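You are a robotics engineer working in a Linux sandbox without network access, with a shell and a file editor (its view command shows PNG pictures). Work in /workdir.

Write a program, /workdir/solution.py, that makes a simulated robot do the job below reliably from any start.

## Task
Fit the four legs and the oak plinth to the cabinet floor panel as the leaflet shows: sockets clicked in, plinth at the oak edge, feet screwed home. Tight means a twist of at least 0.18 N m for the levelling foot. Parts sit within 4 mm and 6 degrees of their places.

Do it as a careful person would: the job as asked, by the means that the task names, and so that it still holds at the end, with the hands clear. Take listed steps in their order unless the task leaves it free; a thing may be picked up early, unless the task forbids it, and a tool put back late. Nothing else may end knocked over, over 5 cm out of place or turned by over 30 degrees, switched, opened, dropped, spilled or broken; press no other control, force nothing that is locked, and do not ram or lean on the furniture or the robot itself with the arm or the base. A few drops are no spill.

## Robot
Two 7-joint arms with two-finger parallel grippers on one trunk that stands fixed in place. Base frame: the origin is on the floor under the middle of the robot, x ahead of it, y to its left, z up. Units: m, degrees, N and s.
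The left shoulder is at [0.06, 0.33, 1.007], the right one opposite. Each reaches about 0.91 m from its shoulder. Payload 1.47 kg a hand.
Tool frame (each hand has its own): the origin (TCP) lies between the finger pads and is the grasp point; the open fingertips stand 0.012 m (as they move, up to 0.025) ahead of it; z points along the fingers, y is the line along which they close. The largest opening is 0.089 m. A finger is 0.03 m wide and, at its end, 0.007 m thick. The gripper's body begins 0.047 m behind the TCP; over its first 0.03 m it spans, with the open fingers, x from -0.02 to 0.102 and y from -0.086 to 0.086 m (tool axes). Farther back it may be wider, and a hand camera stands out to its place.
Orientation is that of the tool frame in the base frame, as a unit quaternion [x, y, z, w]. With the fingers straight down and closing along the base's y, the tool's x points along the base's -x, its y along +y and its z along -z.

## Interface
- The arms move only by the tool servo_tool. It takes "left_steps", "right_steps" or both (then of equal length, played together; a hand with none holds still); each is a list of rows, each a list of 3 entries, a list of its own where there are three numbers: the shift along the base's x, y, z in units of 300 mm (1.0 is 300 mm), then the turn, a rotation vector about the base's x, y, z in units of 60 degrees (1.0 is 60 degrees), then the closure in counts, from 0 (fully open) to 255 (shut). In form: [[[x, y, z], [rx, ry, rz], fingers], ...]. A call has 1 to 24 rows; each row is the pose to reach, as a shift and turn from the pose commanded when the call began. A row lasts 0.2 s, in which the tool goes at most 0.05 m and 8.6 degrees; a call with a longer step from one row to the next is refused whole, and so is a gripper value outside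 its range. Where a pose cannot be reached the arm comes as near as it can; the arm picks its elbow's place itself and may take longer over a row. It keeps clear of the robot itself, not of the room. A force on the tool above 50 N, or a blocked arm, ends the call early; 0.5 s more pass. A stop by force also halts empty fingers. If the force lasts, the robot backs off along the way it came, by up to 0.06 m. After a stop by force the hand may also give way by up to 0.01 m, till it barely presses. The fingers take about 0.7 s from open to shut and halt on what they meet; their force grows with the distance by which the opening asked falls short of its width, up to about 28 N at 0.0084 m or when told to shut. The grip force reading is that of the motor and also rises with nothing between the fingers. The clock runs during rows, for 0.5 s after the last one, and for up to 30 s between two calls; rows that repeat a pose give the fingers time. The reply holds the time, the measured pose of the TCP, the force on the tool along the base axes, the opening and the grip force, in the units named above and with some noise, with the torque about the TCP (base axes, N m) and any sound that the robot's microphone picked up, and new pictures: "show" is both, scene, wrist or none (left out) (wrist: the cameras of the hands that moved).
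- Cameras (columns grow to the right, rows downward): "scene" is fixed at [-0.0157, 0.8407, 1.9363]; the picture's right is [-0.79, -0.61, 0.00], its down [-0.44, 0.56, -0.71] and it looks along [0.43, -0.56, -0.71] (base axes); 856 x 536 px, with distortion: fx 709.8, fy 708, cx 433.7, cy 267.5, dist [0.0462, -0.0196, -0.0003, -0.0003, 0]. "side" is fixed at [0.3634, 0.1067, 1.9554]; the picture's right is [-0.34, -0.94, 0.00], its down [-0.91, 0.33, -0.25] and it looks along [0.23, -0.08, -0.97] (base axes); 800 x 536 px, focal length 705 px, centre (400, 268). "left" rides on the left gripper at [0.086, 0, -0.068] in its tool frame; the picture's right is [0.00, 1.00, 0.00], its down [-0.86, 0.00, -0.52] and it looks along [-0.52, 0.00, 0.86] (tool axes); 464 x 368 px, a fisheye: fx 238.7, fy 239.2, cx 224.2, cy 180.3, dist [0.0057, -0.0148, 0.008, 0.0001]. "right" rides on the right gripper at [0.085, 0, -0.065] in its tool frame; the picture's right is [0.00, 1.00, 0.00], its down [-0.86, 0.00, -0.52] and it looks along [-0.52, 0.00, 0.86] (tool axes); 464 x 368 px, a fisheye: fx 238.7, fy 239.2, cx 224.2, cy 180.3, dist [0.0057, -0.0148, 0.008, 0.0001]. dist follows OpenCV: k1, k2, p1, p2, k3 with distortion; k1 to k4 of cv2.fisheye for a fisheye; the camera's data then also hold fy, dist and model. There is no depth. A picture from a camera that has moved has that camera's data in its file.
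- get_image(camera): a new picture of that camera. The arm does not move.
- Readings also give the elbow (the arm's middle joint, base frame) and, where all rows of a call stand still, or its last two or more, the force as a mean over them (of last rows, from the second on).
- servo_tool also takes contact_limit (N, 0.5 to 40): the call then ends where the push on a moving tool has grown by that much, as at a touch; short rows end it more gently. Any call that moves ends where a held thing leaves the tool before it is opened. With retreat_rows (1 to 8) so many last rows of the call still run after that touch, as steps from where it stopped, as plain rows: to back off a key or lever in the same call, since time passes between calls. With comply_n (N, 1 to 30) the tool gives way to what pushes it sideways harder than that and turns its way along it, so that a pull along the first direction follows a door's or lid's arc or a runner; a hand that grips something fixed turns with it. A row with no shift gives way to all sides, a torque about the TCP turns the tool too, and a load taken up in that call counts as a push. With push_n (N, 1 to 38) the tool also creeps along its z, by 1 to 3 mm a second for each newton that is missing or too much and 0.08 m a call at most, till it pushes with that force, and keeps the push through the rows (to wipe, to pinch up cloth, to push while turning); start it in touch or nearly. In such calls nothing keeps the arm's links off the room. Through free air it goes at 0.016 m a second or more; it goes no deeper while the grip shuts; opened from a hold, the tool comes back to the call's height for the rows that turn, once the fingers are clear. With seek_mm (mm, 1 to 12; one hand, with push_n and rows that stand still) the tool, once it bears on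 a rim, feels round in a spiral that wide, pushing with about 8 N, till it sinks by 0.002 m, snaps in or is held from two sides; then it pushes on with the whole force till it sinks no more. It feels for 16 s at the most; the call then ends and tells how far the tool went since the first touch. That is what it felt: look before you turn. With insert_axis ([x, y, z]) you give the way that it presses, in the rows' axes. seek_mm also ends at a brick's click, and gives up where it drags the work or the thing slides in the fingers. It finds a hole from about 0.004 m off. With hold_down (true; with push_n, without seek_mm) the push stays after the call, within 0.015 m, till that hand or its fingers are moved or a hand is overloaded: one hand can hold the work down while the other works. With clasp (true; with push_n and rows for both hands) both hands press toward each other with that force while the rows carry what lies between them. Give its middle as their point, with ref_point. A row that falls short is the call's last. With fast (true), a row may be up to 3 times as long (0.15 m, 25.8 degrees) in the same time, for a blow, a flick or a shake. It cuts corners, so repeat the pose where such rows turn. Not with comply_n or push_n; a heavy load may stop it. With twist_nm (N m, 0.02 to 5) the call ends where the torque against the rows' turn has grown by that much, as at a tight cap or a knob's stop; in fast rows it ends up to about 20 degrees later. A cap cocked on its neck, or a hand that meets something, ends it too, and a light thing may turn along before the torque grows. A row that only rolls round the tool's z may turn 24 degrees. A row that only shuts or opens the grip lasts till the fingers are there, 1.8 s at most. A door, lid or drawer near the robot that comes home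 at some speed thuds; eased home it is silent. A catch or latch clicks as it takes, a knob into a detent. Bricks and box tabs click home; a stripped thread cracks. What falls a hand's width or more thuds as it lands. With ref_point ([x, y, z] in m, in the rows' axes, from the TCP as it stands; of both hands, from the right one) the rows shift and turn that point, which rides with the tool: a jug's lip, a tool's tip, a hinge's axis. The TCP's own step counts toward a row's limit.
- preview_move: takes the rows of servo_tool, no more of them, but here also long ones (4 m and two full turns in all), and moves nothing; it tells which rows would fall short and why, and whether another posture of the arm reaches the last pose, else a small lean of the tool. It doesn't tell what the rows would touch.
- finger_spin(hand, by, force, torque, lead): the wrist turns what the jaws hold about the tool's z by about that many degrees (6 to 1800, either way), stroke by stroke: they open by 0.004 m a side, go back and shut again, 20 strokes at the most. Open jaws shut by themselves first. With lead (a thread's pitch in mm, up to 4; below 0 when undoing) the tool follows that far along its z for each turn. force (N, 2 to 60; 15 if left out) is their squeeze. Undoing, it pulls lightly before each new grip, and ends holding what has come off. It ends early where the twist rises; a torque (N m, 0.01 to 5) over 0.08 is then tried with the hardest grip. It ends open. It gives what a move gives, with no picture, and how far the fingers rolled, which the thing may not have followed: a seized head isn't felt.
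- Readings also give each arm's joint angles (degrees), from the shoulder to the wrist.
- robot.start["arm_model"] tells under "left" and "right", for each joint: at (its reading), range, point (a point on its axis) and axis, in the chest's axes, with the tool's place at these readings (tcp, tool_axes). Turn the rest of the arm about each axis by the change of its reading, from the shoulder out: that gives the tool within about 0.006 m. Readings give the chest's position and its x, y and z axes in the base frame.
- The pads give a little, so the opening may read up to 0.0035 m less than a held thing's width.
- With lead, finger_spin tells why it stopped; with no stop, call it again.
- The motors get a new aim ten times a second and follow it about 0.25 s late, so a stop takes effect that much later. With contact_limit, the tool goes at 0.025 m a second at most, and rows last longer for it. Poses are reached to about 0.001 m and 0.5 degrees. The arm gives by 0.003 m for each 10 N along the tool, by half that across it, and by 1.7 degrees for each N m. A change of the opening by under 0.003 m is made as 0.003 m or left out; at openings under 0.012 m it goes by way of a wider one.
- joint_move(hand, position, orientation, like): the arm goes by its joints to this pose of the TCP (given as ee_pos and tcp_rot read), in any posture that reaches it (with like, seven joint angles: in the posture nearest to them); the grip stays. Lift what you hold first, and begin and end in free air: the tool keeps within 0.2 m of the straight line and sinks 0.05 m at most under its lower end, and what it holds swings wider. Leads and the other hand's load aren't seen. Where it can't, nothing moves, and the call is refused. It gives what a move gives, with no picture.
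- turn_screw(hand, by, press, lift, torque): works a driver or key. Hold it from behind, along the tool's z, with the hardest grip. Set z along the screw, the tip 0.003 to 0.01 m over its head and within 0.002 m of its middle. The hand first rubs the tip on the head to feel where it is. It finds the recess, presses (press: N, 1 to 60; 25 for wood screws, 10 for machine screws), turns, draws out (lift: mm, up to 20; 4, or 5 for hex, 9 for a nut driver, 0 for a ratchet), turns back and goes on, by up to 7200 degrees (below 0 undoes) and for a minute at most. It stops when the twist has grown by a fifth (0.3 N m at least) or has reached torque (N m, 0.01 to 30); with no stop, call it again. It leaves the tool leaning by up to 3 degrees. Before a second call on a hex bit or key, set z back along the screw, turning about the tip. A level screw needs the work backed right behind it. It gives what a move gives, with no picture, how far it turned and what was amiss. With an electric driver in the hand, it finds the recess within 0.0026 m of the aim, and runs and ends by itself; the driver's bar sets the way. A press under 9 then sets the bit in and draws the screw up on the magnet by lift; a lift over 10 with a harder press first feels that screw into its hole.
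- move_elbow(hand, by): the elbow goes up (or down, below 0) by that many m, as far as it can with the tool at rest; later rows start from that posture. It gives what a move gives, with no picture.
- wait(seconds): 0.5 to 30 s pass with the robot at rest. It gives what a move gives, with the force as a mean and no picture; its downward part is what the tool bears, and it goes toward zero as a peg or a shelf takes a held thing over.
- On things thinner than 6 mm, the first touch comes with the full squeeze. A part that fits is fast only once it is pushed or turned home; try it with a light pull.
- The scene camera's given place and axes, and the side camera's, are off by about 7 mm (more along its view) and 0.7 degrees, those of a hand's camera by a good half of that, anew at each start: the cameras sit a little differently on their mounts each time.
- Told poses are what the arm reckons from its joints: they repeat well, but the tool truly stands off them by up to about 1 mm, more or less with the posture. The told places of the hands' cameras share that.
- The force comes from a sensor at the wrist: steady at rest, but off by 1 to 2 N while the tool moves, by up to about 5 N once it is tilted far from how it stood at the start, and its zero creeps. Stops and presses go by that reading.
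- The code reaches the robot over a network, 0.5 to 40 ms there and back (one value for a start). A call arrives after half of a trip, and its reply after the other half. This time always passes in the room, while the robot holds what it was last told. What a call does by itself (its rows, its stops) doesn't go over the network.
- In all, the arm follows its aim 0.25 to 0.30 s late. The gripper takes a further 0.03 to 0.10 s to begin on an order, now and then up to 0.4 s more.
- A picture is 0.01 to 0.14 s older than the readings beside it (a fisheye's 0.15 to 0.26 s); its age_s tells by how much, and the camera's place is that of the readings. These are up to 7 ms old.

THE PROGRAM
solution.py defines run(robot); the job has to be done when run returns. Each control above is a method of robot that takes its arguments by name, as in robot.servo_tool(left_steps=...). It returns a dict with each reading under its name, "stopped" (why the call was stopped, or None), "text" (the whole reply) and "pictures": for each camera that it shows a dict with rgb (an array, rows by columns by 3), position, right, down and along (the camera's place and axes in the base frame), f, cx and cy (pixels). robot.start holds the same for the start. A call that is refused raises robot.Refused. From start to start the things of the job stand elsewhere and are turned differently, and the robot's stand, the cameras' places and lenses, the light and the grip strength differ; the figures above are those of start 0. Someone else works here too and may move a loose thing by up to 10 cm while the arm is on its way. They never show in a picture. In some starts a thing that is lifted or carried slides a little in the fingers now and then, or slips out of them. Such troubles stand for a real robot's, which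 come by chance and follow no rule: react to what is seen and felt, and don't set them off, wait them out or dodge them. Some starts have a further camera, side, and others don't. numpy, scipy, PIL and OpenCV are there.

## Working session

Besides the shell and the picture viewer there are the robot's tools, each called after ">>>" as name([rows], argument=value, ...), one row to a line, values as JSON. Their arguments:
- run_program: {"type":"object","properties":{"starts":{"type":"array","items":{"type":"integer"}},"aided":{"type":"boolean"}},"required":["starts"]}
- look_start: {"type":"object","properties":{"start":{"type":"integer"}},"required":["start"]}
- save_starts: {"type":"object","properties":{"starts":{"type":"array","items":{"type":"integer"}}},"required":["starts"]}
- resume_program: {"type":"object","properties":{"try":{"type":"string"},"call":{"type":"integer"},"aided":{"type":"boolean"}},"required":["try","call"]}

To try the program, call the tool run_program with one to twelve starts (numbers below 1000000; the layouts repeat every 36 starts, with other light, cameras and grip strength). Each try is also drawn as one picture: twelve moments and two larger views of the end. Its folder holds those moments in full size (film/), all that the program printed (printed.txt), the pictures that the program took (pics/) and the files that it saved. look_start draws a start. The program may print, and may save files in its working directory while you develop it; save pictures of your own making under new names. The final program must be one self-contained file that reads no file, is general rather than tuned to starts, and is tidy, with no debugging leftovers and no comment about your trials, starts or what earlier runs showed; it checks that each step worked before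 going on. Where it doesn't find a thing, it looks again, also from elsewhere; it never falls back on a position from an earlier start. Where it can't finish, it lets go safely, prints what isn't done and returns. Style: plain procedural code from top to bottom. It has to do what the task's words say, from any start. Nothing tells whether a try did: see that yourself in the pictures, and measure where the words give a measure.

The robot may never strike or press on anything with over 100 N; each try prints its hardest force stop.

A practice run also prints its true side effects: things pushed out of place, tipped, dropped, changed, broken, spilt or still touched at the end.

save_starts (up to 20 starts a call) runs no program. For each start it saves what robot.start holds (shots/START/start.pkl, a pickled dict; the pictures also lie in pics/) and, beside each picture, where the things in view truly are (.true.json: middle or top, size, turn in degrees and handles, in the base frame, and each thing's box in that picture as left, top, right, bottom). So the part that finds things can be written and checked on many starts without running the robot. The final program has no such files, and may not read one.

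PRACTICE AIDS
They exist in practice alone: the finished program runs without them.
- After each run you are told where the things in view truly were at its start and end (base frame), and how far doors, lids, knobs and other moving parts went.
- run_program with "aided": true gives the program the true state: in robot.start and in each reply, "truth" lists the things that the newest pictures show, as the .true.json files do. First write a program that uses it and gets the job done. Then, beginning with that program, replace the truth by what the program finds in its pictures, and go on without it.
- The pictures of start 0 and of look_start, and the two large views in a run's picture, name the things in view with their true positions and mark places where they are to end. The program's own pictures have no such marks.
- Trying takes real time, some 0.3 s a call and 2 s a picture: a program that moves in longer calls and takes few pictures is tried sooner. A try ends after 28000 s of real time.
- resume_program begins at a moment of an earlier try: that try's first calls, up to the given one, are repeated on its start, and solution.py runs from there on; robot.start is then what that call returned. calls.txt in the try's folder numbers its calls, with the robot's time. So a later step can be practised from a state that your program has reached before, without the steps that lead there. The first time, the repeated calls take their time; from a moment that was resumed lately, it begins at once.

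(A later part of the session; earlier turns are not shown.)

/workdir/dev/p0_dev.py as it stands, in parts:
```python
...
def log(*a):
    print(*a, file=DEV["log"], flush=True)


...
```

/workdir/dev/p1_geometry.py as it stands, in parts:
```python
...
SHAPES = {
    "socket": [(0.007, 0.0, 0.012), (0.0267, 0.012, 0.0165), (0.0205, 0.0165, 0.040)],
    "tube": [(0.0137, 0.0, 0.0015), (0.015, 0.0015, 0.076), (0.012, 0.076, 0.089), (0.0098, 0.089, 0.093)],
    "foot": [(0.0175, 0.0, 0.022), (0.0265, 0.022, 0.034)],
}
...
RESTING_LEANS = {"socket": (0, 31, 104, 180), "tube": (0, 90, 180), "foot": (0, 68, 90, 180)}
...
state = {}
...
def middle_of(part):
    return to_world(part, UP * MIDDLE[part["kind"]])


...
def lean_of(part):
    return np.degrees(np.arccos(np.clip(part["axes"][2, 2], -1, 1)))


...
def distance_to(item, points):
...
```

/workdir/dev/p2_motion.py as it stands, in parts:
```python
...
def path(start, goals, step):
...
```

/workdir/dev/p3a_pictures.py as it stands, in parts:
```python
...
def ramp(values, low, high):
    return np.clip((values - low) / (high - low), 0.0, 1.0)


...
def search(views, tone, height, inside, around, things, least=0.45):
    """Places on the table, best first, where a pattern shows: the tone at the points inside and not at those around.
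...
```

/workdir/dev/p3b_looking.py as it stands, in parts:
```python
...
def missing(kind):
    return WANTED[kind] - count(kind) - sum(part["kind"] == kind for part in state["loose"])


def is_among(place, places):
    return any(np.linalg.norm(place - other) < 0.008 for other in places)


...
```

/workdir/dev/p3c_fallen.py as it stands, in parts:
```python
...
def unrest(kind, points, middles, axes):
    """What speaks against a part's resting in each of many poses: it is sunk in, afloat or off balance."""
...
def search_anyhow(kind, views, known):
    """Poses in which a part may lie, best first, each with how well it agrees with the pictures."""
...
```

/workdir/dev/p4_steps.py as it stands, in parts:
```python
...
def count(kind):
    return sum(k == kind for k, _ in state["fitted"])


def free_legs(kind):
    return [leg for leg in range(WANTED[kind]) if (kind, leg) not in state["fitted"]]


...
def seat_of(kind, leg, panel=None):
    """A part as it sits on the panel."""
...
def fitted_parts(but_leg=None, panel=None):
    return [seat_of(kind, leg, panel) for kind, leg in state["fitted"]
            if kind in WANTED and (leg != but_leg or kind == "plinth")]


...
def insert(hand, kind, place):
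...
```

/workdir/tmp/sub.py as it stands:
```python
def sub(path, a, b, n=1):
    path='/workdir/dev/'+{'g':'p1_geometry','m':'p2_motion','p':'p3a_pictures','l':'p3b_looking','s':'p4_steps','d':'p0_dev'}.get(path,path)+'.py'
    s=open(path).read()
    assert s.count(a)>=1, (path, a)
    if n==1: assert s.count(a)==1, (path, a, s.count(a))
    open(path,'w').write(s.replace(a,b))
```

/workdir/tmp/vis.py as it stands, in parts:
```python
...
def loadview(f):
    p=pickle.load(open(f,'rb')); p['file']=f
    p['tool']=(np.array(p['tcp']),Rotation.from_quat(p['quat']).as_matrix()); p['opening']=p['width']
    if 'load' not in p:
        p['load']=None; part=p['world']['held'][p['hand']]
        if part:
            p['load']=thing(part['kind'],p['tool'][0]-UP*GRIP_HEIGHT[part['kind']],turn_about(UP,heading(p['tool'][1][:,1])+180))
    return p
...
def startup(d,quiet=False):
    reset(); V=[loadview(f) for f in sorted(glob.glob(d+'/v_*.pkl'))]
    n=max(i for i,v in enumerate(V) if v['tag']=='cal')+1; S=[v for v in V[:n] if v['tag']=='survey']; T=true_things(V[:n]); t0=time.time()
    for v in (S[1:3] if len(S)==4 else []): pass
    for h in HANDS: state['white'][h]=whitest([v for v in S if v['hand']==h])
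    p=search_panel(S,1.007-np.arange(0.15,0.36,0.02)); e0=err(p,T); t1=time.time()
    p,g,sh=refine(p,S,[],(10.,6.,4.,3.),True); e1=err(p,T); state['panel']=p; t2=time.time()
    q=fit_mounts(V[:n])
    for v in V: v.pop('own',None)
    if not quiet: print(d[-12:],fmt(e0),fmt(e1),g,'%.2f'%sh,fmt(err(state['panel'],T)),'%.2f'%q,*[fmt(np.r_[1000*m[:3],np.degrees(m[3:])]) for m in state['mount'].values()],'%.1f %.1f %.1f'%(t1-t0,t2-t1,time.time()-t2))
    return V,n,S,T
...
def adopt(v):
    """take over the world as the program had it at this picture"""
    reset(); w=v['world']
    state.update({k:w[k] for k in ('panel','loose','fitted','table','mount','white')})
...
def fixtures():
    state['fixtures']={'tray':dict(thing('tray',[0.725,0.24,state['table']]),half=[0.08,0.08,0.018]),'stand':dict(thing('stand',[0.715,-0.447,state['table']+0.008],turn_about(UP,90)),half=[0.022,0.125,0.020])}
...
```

```bash
cd /workdir; python3 - <<'E'
import sys; sys.path.insert(0,'tmp')
from sub import sub
sub('l','''        if kind in state["last at"]:
            guesses = [] if kind == "plinth" else guesses + [dict(seat_of(kind, leg), stray=True) for leg in free_legs(kind)]
''','''        if kind != "plinth":
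            guesses += [dict(seat_of(kind, leg), stray=True) for leg in free_legs(kind)]
''')
sub('l','''        if not missing(kind):
            continue
        hidden''','''        if not missing(kind) or (kind == "plinth" and kind in state["last at"]):
            continue
        hidden''')
sub('l','''            fallen = state["last at"] and "stray" not in part and not is_among(part["place"], state["first places"])
            least = 0.35 if kind == "plinth" else 0.92 if fallen else 0.75
''','''            fallen = state["last at"] and not is_among(part["place"], state["first places"])
            least = 0.35 if kind == "plinth" else 0.68 if "stray" in part else 0.92 if fallen else 0.75
''')
E
cat > tmp/stray2.py <<'E'
from vis import *
"""the first guesses after each survey, against the truth"""
part=int(sys.argv[1]); n=0
for d in sorted(glob.glob('runs/02[467]*')):
    F=sorted(glob.glob(d+'/v_*.pkl')); seen=[]
    for i,f in enumerate(F):
        if not(i>12 and 'survey' in f and 'survey' not in F[i-1] and 'closer' not in F[i-1] and all('survey' in g for g in F[i:i+4]) and i+4<len(F) and 'closer' in F[i+4]): continue
        V=[loadview(g) for g in F[i:i+4]]; w=loadview(F[i+4]); adopt(w); fixtures()
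        kind=next((k for k in ('plinth','socket','foot','tube') if missing(k)),None)
        if kind in (None,'plinth'): continue
        known=fitted_parts()+state['loose']
        T=[(np.array(t['centre']),t['tilt']) for v in V+[w] for t in v['truth'] if kind in t['name'] and t['centre'][2]>0.7 and all(np.linalg.norm(middle_of(k)-t['centre'])>0.012 for k in known if k['kind']==kind)]
        key=str([(t[0].round(2),t[1]) for t in T[:1]])
        if key in seen: continue
        seen.append(key); n+=1
        if n%2!=part: continue
        t0=time.time(); o='%s %d %s %s:'%(d[5:].replace('start',''),i,kind,T[0][1] if T else '-')
        for g,s in search_anyhow(kind,V,known)[:3]:
            e=min([(np.linalg.norm(middle_of(g)-c),abs(lean_of(g)-tl)) for c,tl in T]+[(1,0)])
            o+=' %s%.2f'%('T' if e[0]<0.007 and e[1]<15 else 't' if e[0]<0.02 else 'f',s)
        print(o,'%.0fs'%(time.time()-t0),flush=True)
E
cd tmp; (OMP_NUM_THREADS=1 python3 stray2.py 0 > o1.txt 2>&1 &); OMP_NUM_THREADS=1 python3 stray2.py 1 > o2.txt 2>&1; sleep 15; cat o1.txt o2.txt | sort > stray_old.txt; wc -l stray_old.txt
cd ..; python3 - <<'E'
import sys; sys.path.insert(0,'tmp')
from sub import sub
sub('p3c_fallen','def unrest(kind, points, middles, axes):','def unrest(kind, points, supports, middles, axes):')
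sub('p3c_fallen','''    supports = [state["panel"], *state["fixtures"].values()] if kind in SHAPES else [state["panel"]]
''','')
sub('p3c_fallen','''    if kind == "plinth":
        return 0.15 * ramp(-gap, 0.003, 0.008)
    leans = np.degrees(np.arccos(np.clip(axes[:, 2, 2:], -1, 1)))
    return 0.08 * ramp(np.abs(gap), 0.002, 0.008) + 0.04 * ramp(np.abs(leans - RESTING_LEANS[kind]).min(1), 2.0, 12.0)
''','''    sunk = 0.15 * ramp(-gap, 0.003, 0.008)
    if kind == "plinth":
        return sunk
    leans = np.degrees(np.arccos(np.clip(axes[:, 2, 2:], -1, 1)))
    return sunk + 0.08 * ramp(gap, 0.002, 0.008) + 0.04 * ramp(np.abs(leans - RESTING_LEANS[kind]).min(1), 2.0, 12.0)
''')
sub('p3c_fallen','''
    def poses(values):''','''    neighbours = [item for item in [*state["fixtures"].values(), *known] if distance_to(item, near[None])[0] < 0.08]
    supports = [state["panel"]] + (neighbours if kind in SHAPES else [])

    def poses(values):''')
sub('p3c_fallen','unrest(kind, model[0][0], *poses(values))','unrest(kind, model[0][0], supports, *poses(values))')
E
cd tmp; (OMP_NUM_THREADS=1 python3 stray2.py 0 > o1.txt 2>&1 &); OMP_NUM_THREADS=1 python3 stray2.py 1 > o2.txt 2>&1; sleep 15; cat o1.txt o2.txt | sort > stray_new.txt; paste stray_old.txt <(cut -d: -f2 stray_new.txt)
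```

```text
24 stray_old.txt
024_122 111 foot 67: t0.82 t0.82 T0.81 18s	 t0.83 t0.82 T0.81 20s
024_122 24 tube 90: T0.68 T0.67 T0.66 38s	 T0.68 T0.67 T0.66 32s
024_122 40 tube 90: T0.82 T0.82 f0.53 38s	 T0.82 T0.82 f0.51 35s
024_122 81 foot 170: t0.81 f0.67 f0.65 18s	 T0.81 f0.67 f0.65 18s
024_124 27 tube 0: T0.66 T0.62 f0.53 37s	 T0.66 T0.62 f0.52 39s
024_124 54 foot 69: T0.86 T0.86 f0.65 18s	 T0.86 T0.86 f0.65 20s
024_124 66 foot 0: T0.86 T0.85 T0.81 18s	 T0.86 T0.85 T0.81 21s
024_124 80 foot 67: T0.86 f0.65 f0.65 19s	 T0.86 f0.65 f0.65 18s
024_125 64 foot 180: T0.83 T0.83 f0.66 18s	 T0.84 T0.83 f0.66 17s
024_125 95 foot 67: T0.81 T0.81 T0.75 18s	 T0.82 T0.82 T0.75 17s
024_127 118 foot 83: T0.82 T0.80 f0.67 19s	 T0.82 T0.80 f0.67 15s
024_127 70 foot 69: T0.79 f0.67 f0.65 19s	 T0.79 f0.67 f0.65 15s
024_127 79 foot 0: T0.79 f0.66 f0.66 18s	 T0.79 f0.66 f0.66 16s
026_129 59 foot 67: T0.71 f0.65 f0.65 19s	 T0.71 f0.65 f0.65 16s
026_130 50 foot 180: T0.87 T0.87 f0.67 19s	 T0.88 T0.87 f0.67 17s
026_131 50 foot 156: t0.82 t0.82 f0.67 19s	 t0.83 t0.83 f0.67 19s
026_131 84 foot 69: T0.83 f0.66 f0.64 18s	 T0.83 f0.66 f0.64 18s
026_133 105 foot -: f0.86 f0.67 f0.66 18s	 f0.86 f0.66 f0.66 21s
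026_133 69 foot 67: T0.81 T0.81 T0.81 19s	 T0.81 T0.81 T0.81 17s
026_133 95 foot 180: T0.81 T0.80 T0.79 17s	 T0.81 T0.80 T0.79 22s
026_134 50 foot 180: T0.85 f0.66 f0.65 16s	 T0.85 f0.66 f0.65 16s
026_134 63 foot 69: T0.67 f0.66 f0.65 18s	 T0.67 f0.66 f0.65 16s
026_136 50 foot 180: T0.85 f0.67 f0.64 15s	 T0.85 f0.67 f0.64 18s
026_136 63 foot 69: T0.71 f0.66 f0.64 16s	 T0.71 f0.66 f0.64 18s
```

```bash
cd /workdir; cat runs/02[467]*/log.txt | grep -A1 "^SEEN stray" | python3 -c "
import sys,re,numpy as np
L=[l for l in sys.stdin if not l.startswith('--')]; R={}
for a,b in zip(L[::2],L[1::2]):
    m=re.search(r'\[([^\]]*)\] lean (\d+)/(\d+)',b)
    if not m: continue
    e=np.linalg.norm([float(x) for x in m[1].split()]); k=a.split()[2]; z=float(a.split(']')[0].split()[-1])
    R.setdefault((k,'T' if e<8 else 'f','seated' if z>0.84 else ''),[]).append(float(a.split()[-1]))
for k in sorted(R): print(k,len(R[k]),np.percentile(R[k],[0,5,25,50,75,95,100]).round(2))
"; grep -n -B12 -A3 -m1 "fell short" runs/027_start139/log.txt | sed 's/  */ /g; s/ q .*//' | cut -c1-150 | tail -9
```

```text
('foot', 'T', '') 86 [0.76 0.77 0.83 0.84 0.87 0.9  0.9 ]
('foot', 'T', 'seated') 17 [0.66 0.67 0.68 0.75 0.78 0.81 0.83]
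('foot', 'f', '') 47 [0.58 0.61 0.63 0.64 0.68 0.71 0.85]
('foot', 'f', 'seated') 4 [0.26 0.26 0.26 0.32 0.39 0.41 0.41]
('plinth', 'T', '') 27 [0.76 0.78 0.81 0.82 0.83 0.85 0.86]
('plinth', 'f', '') 1 [0.62 0.62 0.62 0.62 0.62 0.62 0.62]
('tube', 'T', '') 3 [0.65 0.65 0.66 0.67 0.76 0.84 0.86]
570- #472 picture 86 right bring
571-INHAND foot [-0.5 0.1 -0.1] 0
572-SEEN panel panel [ 0.6322 -0.0173 0.7578] -0.3 183 0.98 err [ 0.2 -0.3 -0.2] -0.3
573- #473 t=897.1 R n=4 [0.5791 -0.1077 0.9407 23.3 2.1 -0.2] F [-1.7, -1.2, 41.9] Tz -0.01 w 0.0521 g 26.3 ['stops so far: 1']
574- #474 t=897.9 R n=1 [0.5791 -0.1078 0.9407 23.3 2.1 -0.2] F [-1.9, -1.3, 41.8] Tz 0.0 w 0.0521 g 26.1 ['stops so far: 1']
575:TROUBLE the right hand fell short of its way
576- #475 t=901.6 R n=12 [0.7539 -0.3103 0.7997 1.9 -2.1 0.4] F [-0.1, 0.0, -0.5] Tz 0.0 w 0.0517 g 25.0 ['heard: thud, thud, thud', 'stops so far: 1'
577- #476 t=903.1 R n=1 [0.7537 -0.3104 0.7981 1.9 -2.1 0.4] F [0.0, -0.1, -0.5] Tz 0.0 w 0.0517 g 25.3 ['stops so far: 1']
578-TROUBLE the right hand fell short of its way
```

```bash
cd /workdir; grep -oh "heard: [a-z, ]*" runs/0{1[89],2}*/log.txt | sed 's/heard: //' | tr ',' '\n' | sed 's/ //g' | sort | uniq -c; grep -h "^TROUBLE" runs/0{1[89],2[0-25]}*/log.txt | sed 's/left\|right/X/' | cut -c1-70 | sort | uniq -c | sort -rn | head -20; grep -h TWIST runs/02*/log.txt | awk '$2>0.3{print $2}' | sort -n | awk '{a[NR]=$1} END{print NR, a[1], a[int(NR/2)], a[int(NR*0.9)], a[NR]}'; grep -A14 -m1 "TWIST 0.[0-2]" runs/025_start112/log.txt | sed 's/  */ /g; s/ q .*//' | cut -c1-130 | head -5;  grep -B7 "TWIST 0.6" runs/025_start112/log.txt | sed 's/  */ /g; s/ q .*//' | cut -c1-130 | head -9
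```

```text
    194 snap
    133 thud
      5 TROUBLE the plinth slipped out of the X hand
      3 TROUBLE the foot slipped out of the X hand
      3 TROUBLE no loose tube is to be seen
      2 TROUBLE the foot is not seen where it was
      2 TROUBLE no plinth can be brought to its place
      2 TROUBLE no loose plinth is to be seen
      1 TROUBLE the tube slipped out of the X hand
      1 TROUBLE the plinth did not go in
      1 TROUBLE the fingers did not close on the tube
40 0.33 0.39999999999999997 0.57 0.6499999999999999
 #415 t=773.7 L n=2 [0.5712 -0.1119 0.8811 -40.1 14.9 0.2] F [0.1, 0.5, -0.2] Tz 0.01 w 0.066 g 0.0
 #416 t=775.1 L n=1 [0.5715 -0.1117 0.8813 -40.1 14.9 0.2] F [-0.1, 0.5, -0.4] Tz 0.03 w 0.0527 g 27.6
 #417 t=776.1 L n=2 [0.5714 -0.1116 0.8813 -45.8 15.0 0.2] F [0.4, 0.7, -0.5] Tz 0.18 w 0.0527 g 27.9
 #418 t=777.0 L n=2 [0.5715 -0.1117 0.8812 -51.8 15.0 0.2] F [0.2, 0.3, -0.3] Tz 0.2 w 0.0527 g 27.6
 #419 t=777.9 L n=2 [0.5714 -0.1117 0.8812 -57.6 15.0 0.2] F [0.0, 0.3, -0.5] Tz 0.28 w 0.0527 g 27.4
 #420 t=778.8 L n=2 [0.5715 -0.1118 0.8811 -63.7 15.0 0.1] F [-0.4, 0.2, -0.2] Tz 0.33 w 0.0527 g 27.6
 #421 t=779.7 L n=2 [0.5713 -0.1117 0.8812 -68.9 15.1 0.2] F [-0.1, 0.2, -0.3] Tz 0.65 w 0.0524 g 26.5
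TWIST 0.64
```

```bash
cd /workdir; python3 - <<'E'
import re,glob
for f in sorted(glob.glob('runs/025*/log.txt'))[:6]:
    L=open(f).read().split('\n'); out=''
    for i,l in enumerate(L):
        if l.startswith('TWIST'):
            seq=[]; j=i-1
            while ' n=2 ' in L[j]: seq.append(float(re.search(r'Tz (\S+)',L[j])[1])); j-=1
            out+=' '.join('%d'%round(100*x) for x in seq[::-1])+(' ;' if float(l.split()[1])<0.33 else '\n')
    print(f[5:17]); print(out,end='')
E
```

```text
025_start100
22 27 37
20 27 33 38
17 27 36 38
25 31 40 38 53
025_start104
16 27 27 34 47
21 29 42
13 23 30 36
15 19 28
025_start107
15 24 30 33 58
15 21 25 32 53
17 26 35 36 60
19 23 36 33 54
025_start109
18 26 30 36 59
19 26 32 35 51
17 25 32 40
18 25 29 32 56
025_start110
18 26 34
15 22 30 34
19 26 31 34
18 27 32 32 52
025_start112
19 27 38
21 27 34 39
18 20 28 33 65
13 24 32
```

```bash
cd /workdir; python3 - <<'E'
import re,glob
n=0
for f in sorted(glob.glob('runs/*/log.txt')):
    L=open(f).read().split('\n'); out=''; cur=''
    for i,l in enumerate(L):
        if l.startswith('TWIST'):
            seq=[]; j=i-1
            while re.search(r' n=[123] ',L[j]) and 'Tz' in L[j] and re.search(r' g (2\d|1[5-9])',L[j]): seq.append(float(re.search(r'Tz (\S+)',L[j])[1])); j-=1
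            cur+=' '.join('%d'%round(100*x) for x in seq[::-1])+' ; '
            try: v=float(l.split()[1])
            except: v=1
            if v>=0.33:
                if cur.count(';')>1 or len(seq)>6: print(f[5:17],cur[:260]); n+=1
                cur=''
    if n>14: break
E
ls runs | head -30 | tr '\n' ' '
```

```text
018_start109 0 16 25 31 32 33 60 ; 
003_start0 004_start0 005_start0 006_start0 007_start0 008_start0 009_start0 010_start0 011_start0 012_start1 012_start2 012_start3 012_start4 012_start5 012_start6 012_start7 012_start8 013_start1 013_start14 013_start2 013_start3 014_start11 014_start17 014_start5 014_start8 015_start11 015_start17 015_start5 015_start8 016_start103 
```

```bash
cd /workdir; for d in 008 009 010 011; do ls runs/${d}_start0 | tr '\n' ' '; echo; done; grep -h -i -E "twist|Tz" runs/010_start0/{log,printed}.txt runs/009_start0/{log,printed}.txt 2>/dev/null | sed 's/  */ /g' | cut -c1-140 | tail -50
```

```text
calls.txt film film.png pics printed.txt solution.py 
calls.txt film film.png pics printed.txt solution.py v_c-120.pkl v_c-70.pkl v_h-120.pkl v_h-70.pkl 
calls.txt film film.png log.txt pics printed.txt solution.py state_socket.pkl v_001_l_survey.pkl v_002_l_survey.pkl v_003_r_survey.pkl v_004_r_survey.pkl v_005_r_socket.pkl v_006_r_panel.pkl v_007_l_socket.pkl v_008_l_panel.pkl v_009_l_socket.pkl v_010_l_panel.pkl v_011_l_socket.pkl v_012_l_panel.pkl v_013_r_tube.pkl v_014_r_panel.pkl v_015_l_tube.pkl v_016_l_panel.pkl v_017_r_tube.pkl v_018_r_panel.pkl 
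calls.txt film film.png log.txt pics printed.txt solution.py state_down.pkl state_foot.pkl state_plinth.pkl state_slid.pkl state_socket.pkl state_tube.pkl v_001_l_survey.pkl v_002_l_survey.pkl v_003_r_survey.pkl v_004_r_survey.pkl v_005_r_socket.pkl v_006_r_panel.pkl v_007_l_socket.pkl v_008_l_panel.pkl v_009_l_socket.pkl v_010_l_panel.pkl v_011_l_socket.pkl v_012_l_panel.pkl v_013_r_tube.pkl v_014_r_panel.pkl v_015_l_tube.pkl v_016_l_panel.pkl v_017_r_tube.pkl v_018_r_panel.pkl v_019_l_tube.pkl v_020_l_panel.pkl v_021_r_panel.pkl v_022_r_plinth.pkl v_023_r_panel.pkl v_024_r_foot.pkl v_025_r_panel.pkl v_026_r_foot.pkl v_027_r_panel.pkl v_028_r_foot.pkl v_029_r_panel.pkl v_030_r_foot.pkl v_031_r_panel.pkl v_032_l_panel.pkl v_033_r_panel.pkl v_034_l_panel.pkl v_035_r_panel.pkl 
 #62 t=170.9 L n=6 [ 0.7679 0.1971 0.868 -10.7619 15.0041] F [-0.2, 0.9, -0.1] Tz -0.03 w 0.0416 
 #63 t=173.8 L n=12 [ 0.6651 0.0346 0.96 -26.1251 14.7722] F [-0.3, 0.6, -0.2] Tz -0.02 w 0.0416 
 #65 t=176.6 L n=11 [ 0.6623 0.0274 0.8199 -26.0935 15.2998] F [-0.6, 0.7, 0.0] Tz -0.02 w 0.0416 
 #66 t=178.2 L n=3 [ 0.6628 0.0276 0.7936 -26.1152 15.1042] F [-0.8, 1.8, 3.1] Tz -0.04 w 0.0416 {'contact_limit': 4.0} 
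 #67 t=195.2 L n=5 [ 0.6619 0.0202 0.7937 -25.7357 15.6173] F [5.2, 2.1, 7.2] Tz -0.03 w 0.0416 {'push_n': 30.0, 'insert_axis': [0, 0, -1], 
 #68 t=196.9 L n=6 [ 0.6589 0.0196 0.7937 -25.8645 15.0601] F [2.9, 1.4, 1.4] Tz -0.01 w 0.0416 {'push_n': 1.0, 'insert_axis': [0, 0, -1]} 
 #69 t=198.2 L n=2 [ 0.6561 0.0186 0.7915 -25.7933 14.9291] F [-0.1, 0.4, 0.2] Tz -0.01 w 0.0616 
 #70 t=199.6 L n=4 [ 0.6558 0.0187 0.8671 -25.7209 14.8023] F [-0.3, 0.7, -0.3] Tz -0.02 w 0.0616 
 #71 t=201.7 R n=2 [ 0.4199 -0.48 1.0374 -22.6129 10.147 ] F [0.2, -0.5, -0.3] Tz 0.01 w 0.0508 
 #72 t=206.0 L n=19 [ 0.4204 0.4802 1.0373 22.3274 10.1291] F [-0.5, 0.0, -0.3] Tz 0.0 w 0.0616 
 #73 t=210.9 R n=22 [ 0.5518 0.0275 0.8829 35.9624 15.1171] F [-0.3, 0.0, -0.3] Tz -0.01 w 0.0508 
 #75 t=214.3 R n=8 [ 0.5521 0.0262 0.8124 35.9624 15.1171] F [-0.3, -0.3, 0.2] Tz 0.0 w 0.0508 {'contact_limit': 5.0} 
 #76 t=215.6 R n=2 [ 0.552 0.0262 0.8122 35.9624 15.1171] F [-0.2, -0.3, 0.4] Tz 0.0 w 0.0292 
 #77 t=217.1 R n=5 [ 0.5521 0.0269 0.8825 36.0745 14.6452] F [0.0, 0.0, -0.8] Tz -0.01 w 0.0292 
 #78 t=220.7 R n=15 [ 0.7756 -0.1698 0.9601 12.8028 15.1039] F [-0.3, -0.5, -0.2] Tz 0.01 w 0.0292 
 #80 t=222.8 R n=8 [ 0.7771 -0.1744 0.8724 13.3323 14.9349] F [-0.1, -0.1, -0.9] Tz -0.02 w 0.0292 
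 #81 t=223.5 R n=1 [ 0.7764 -0.175 0.8741 13.7971 14.9429] F [-0.3, -0.2, -0.7] Tz -0.01 w 0.0292 
 #82 t=225.9 R n=5 [ 0.7768 -0.1749 0.8374 13.7971 14.9429] F [-0.2, -0.5, 0.7] Tz 0.01 w 0.0292 {'contact_limit': 4.0} STOP stopped in row 
 #83 t=227.4 R n=5 [ 0.7769 -0.1749 0.8372 13.8102 15.0695] F [-3.5, -0.9, 8.9] Tz 0.0 w 0.0292 {'push_n': 10.0, 'insert_axis': [0, 0, -1]} 
 #84 t=229.2 R n=6 [ 0.7768 -0.175 0.8374 13.8135 14.8438] F [-0.1, -0.2, 0.5] Tz 0.0 w 0.0292 {'push_n': 1.0, 'insert_axis': [0, 0, -1]} 
 #85 t=230.3 R n=2 [ 0.7768 -0.1749 0.8374 13.8135 14.8438] F [-0.1, -0.2, -0.3] Tz 0.0 w 0.0505 
 #86 t=231.6 R n=4 [ 0.776 -0.1749 0.9067 13.8135 14.8438] F [-0.5, -0.3, -0.7] Tz -0.01 w 0.0505 
 #87 t=232.3 R n=1 [ 0.7777 -0.1753 0.9081 13.8135 14.8438] F [-0.9, -0.4, -0.7] Tz 0.0 w 0.0505 
 #88 t=233.7 L n=2 [ 0.4204 0.4801 1.0373 22.3373 10.1511] F [-0.3, 0.1, 0.1] Tz 0.0 w 0.0497 
 #89 t=237.7 R n=17 [ 0.4197 -0.4798 1.0364 -22.6113 10.2589] F [-0.2, 0.4, -0.7] Tz -0.01 w 0.0505 
 #90 t=241.5 L n=16 [ 0.7257 0.4037 0.882 6.3917 24.8841] F [-0.7, 0.5, -0.1] Tz -0.03 w 0.0497 
 #92 t=244.9 L n=7 [ 0.7265 0.4043 0.8129 6.4265 25.0872] F [-0.9, 0.7, 0.3] Tz -0.04 w 0.0497 {'contact_limit': 5.0} 
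 #93 t=246.0 L n=2 [ 0.7266 0.4042 0.813 6.4265 25.0872] F [-0.7, 0.7, 0.5] Tz -0.03 w 0.03 
 #94 t=247.5 L n=5 [ 0.7254 0.4045 0.8826 6.5397 24.9741] F [-0.7, 0.7, -0.4] Tz -0.04 w 0.03 
 #95 t=251.8 L n=18 [ 0.7832 0.014 0.9601 -23.7562 25.0179] F [-0.4, 1.0, 0.1] Tz -0.05 w 0.03 
 #97 t=254.0 L n=8 [ 0.7835 0.0153 0.8722 -23.7562 25.0179] F [-0.4, 0.8, 0.1] Tz -0.03 w 0.03 
 #98 t=254.7 L n=1 [ 0.7833 0.014 0.8737 -23.7562 25.0179] F [-0.4, 0.9, 0.1] Tz -0.04 w 0.03 
 #99 t=257.0 L n=4 [ 0.7836 0.0148 0.8382 -23.2759 24.8817] F [-0.1, 0.7, 1.1] Tz -0.03 w 0.03 {'contact_limit': 4.0} STOP stopped in row 4 
 #100 t=274.1 L n=5 [ 0.7836 0.0075 0.838 -22.8708 25.9918] F [3.8, 5.4, 7.6] Tz -0.04 w 0.03 {'push_n': 10.0, 'insert_axis': [0, 0, -1], 's
 #101 t=275.9 L n=6 [ 0.7809 0.0065 0.8382 -23.0179 25.3249] F [3.0, 3.8, 1.2] Tz -0.06 w 0.03 {'push_n': 1.0, 'insert_axis': [0, 0, -1]} 
 #102 t=277.4 L n=2 [ 0.781 0.0067 0.8382 -23.0123 25.4346] F [-0.2, 0.9, 0.5] Tz -0.04 w 0.0505 
 #103 t=278.7 L n=4 [ 0.7779 0.0033 0.9061 -23.2044 25.027 ] F [-0.3, 0.7, -0.2] Tz -0.03 w 0.0505 
 #104 t=279.5 L n=1 [ 0.7811 0.007 0.9092 -23.0906 25.2655] F [-0.1, 0.7, 0.5] Tz -0.03 w 0.0505 
 #105 t=284.6 L n=21 [ 0.4195 0.4795 1.0366 22.559 10.2588] F [-0.3, 0.1, 0.0] Tz 0.01 w 0.0505 
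 #106 t=290.2 R n=22 [ 0.5845 0.1611 0.9605 43.2157 14.8935] F [-0.3, -0.3, -0.1] Tz -0.01 w 0.0505 
 #107 t=291.7 R n=4 [ 0.5838 0.1627 0.8835 43.3188 15.135 ] F [-0.4, -0.7, -0.3] Tz 0.0 w 0.0505 
 #108 t=293.1 R n=1 [ 0.5834 0.1622 0.8807 43.3188 15.135 ] F [0.0, -0.3, 0.0] Tz 0.01 w 0.0505 
 #110 t=296.4 R n=7 [ 0.5843 0.1623 0.8129 42.7199 14.6754] F [-0.7, -0.1, -0.4] Tz -0.02 w 0.0505 {'contact_limit': 5.0} 
 #111 t=297.8 R n=2 [ 0.5843 0.1622 0.813 42.7199 14.6754] F [-0.5, -0.2, 0.1] Tz -0.01 w 0.03 
 #112 t=299.3 R n=5 [ 0.5838 0.1616 0.8823 43.3245 15.0294] F [-0.5, -0.5, -0.7] Tz -0.01 w 0.03 
 #113 t=303.0 R n=16 [ 0.6532 -0.1709 0.9601 15.3174 15.2029] F [0.1, 0.1, -0.3] Tz -0.01 w 0.03 
 #115 t=305.2 R n=8 [ 0.6471 -0.1757 0.8725 14.0375 14.9533] F [-0.4, -0.4, -0.8] Tz 0.01 w 0.03 
 #116 t=307.5 R n=4 [ 0.6473 -0.1754 0.8382 14.0375 14.9533] F [-0.1, 0.1, 0.4] Tz -0.01 w 0.03 {'contact_limit': 4.0} STOP stopped in row 4
 #117 t=324.6 R n=5 [ 0.6533 -0.1704 0.8391 14.3263 14.6691] F [-5.2, 0.8, 5.5] Tz 0.0 w 0.03 {'push_n': 10.0, 'insert_axis': [0, 0, -1], 's
 #118 t=326.3 R n=6 [ 0.6535 -0.1715 0.8392 14.1843 14.6416] F [-3.2, 1.4, 0.7] Tz -0.02 w 0.03 {'push_n': 1.0, 'insert_axis': [0, 0, -1]} 
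```

```bash
cd /workdir && cat build.sh && wc -l dev/*.py && ls
```

```text
#!/bin/bash
# build.sh [resume state file]
cd /workdir
{ cat dev/p1_geometry.py; python3 -c "import sys; print('RESUME =', repr(open(sys.argv[1],'rb').read()) if sys.argv[1] else None)" "$1"; cat dev/p0_dev.py dev/p2_motion.py dev/p3a_pictures.py dev/p3c_fallen.py dev/p3b_looking.py dev/p4_steps.py; } > solution.py
python3 -m py_compile solution.py
   66 dev/base0.py
   66 dev/p0_dev.py
  267 dev/p1_geometry.py
  168 dev/p2_motion.py
   88 dev/p3_collect.py
   71 dev/p3_truth.py
  293 dev/p3a_pictures.py
  188 dev/p3b_looking.py
  158 dev/p3c_fallen.py
  508 dev/p4_steps.py
   12 dev/patch.py
   52 dev/x_data.py
   42 dev/x_drop.py
   10 dev/x_sag.py
   36 dev/x_slip.py
 2025 total
__pycache__
build.sh
dev
dev_bak_017
dev_bak_022
dev_bak_024
dev_bak_025
pics
runs
shots
solution.py
start0
tmp
```

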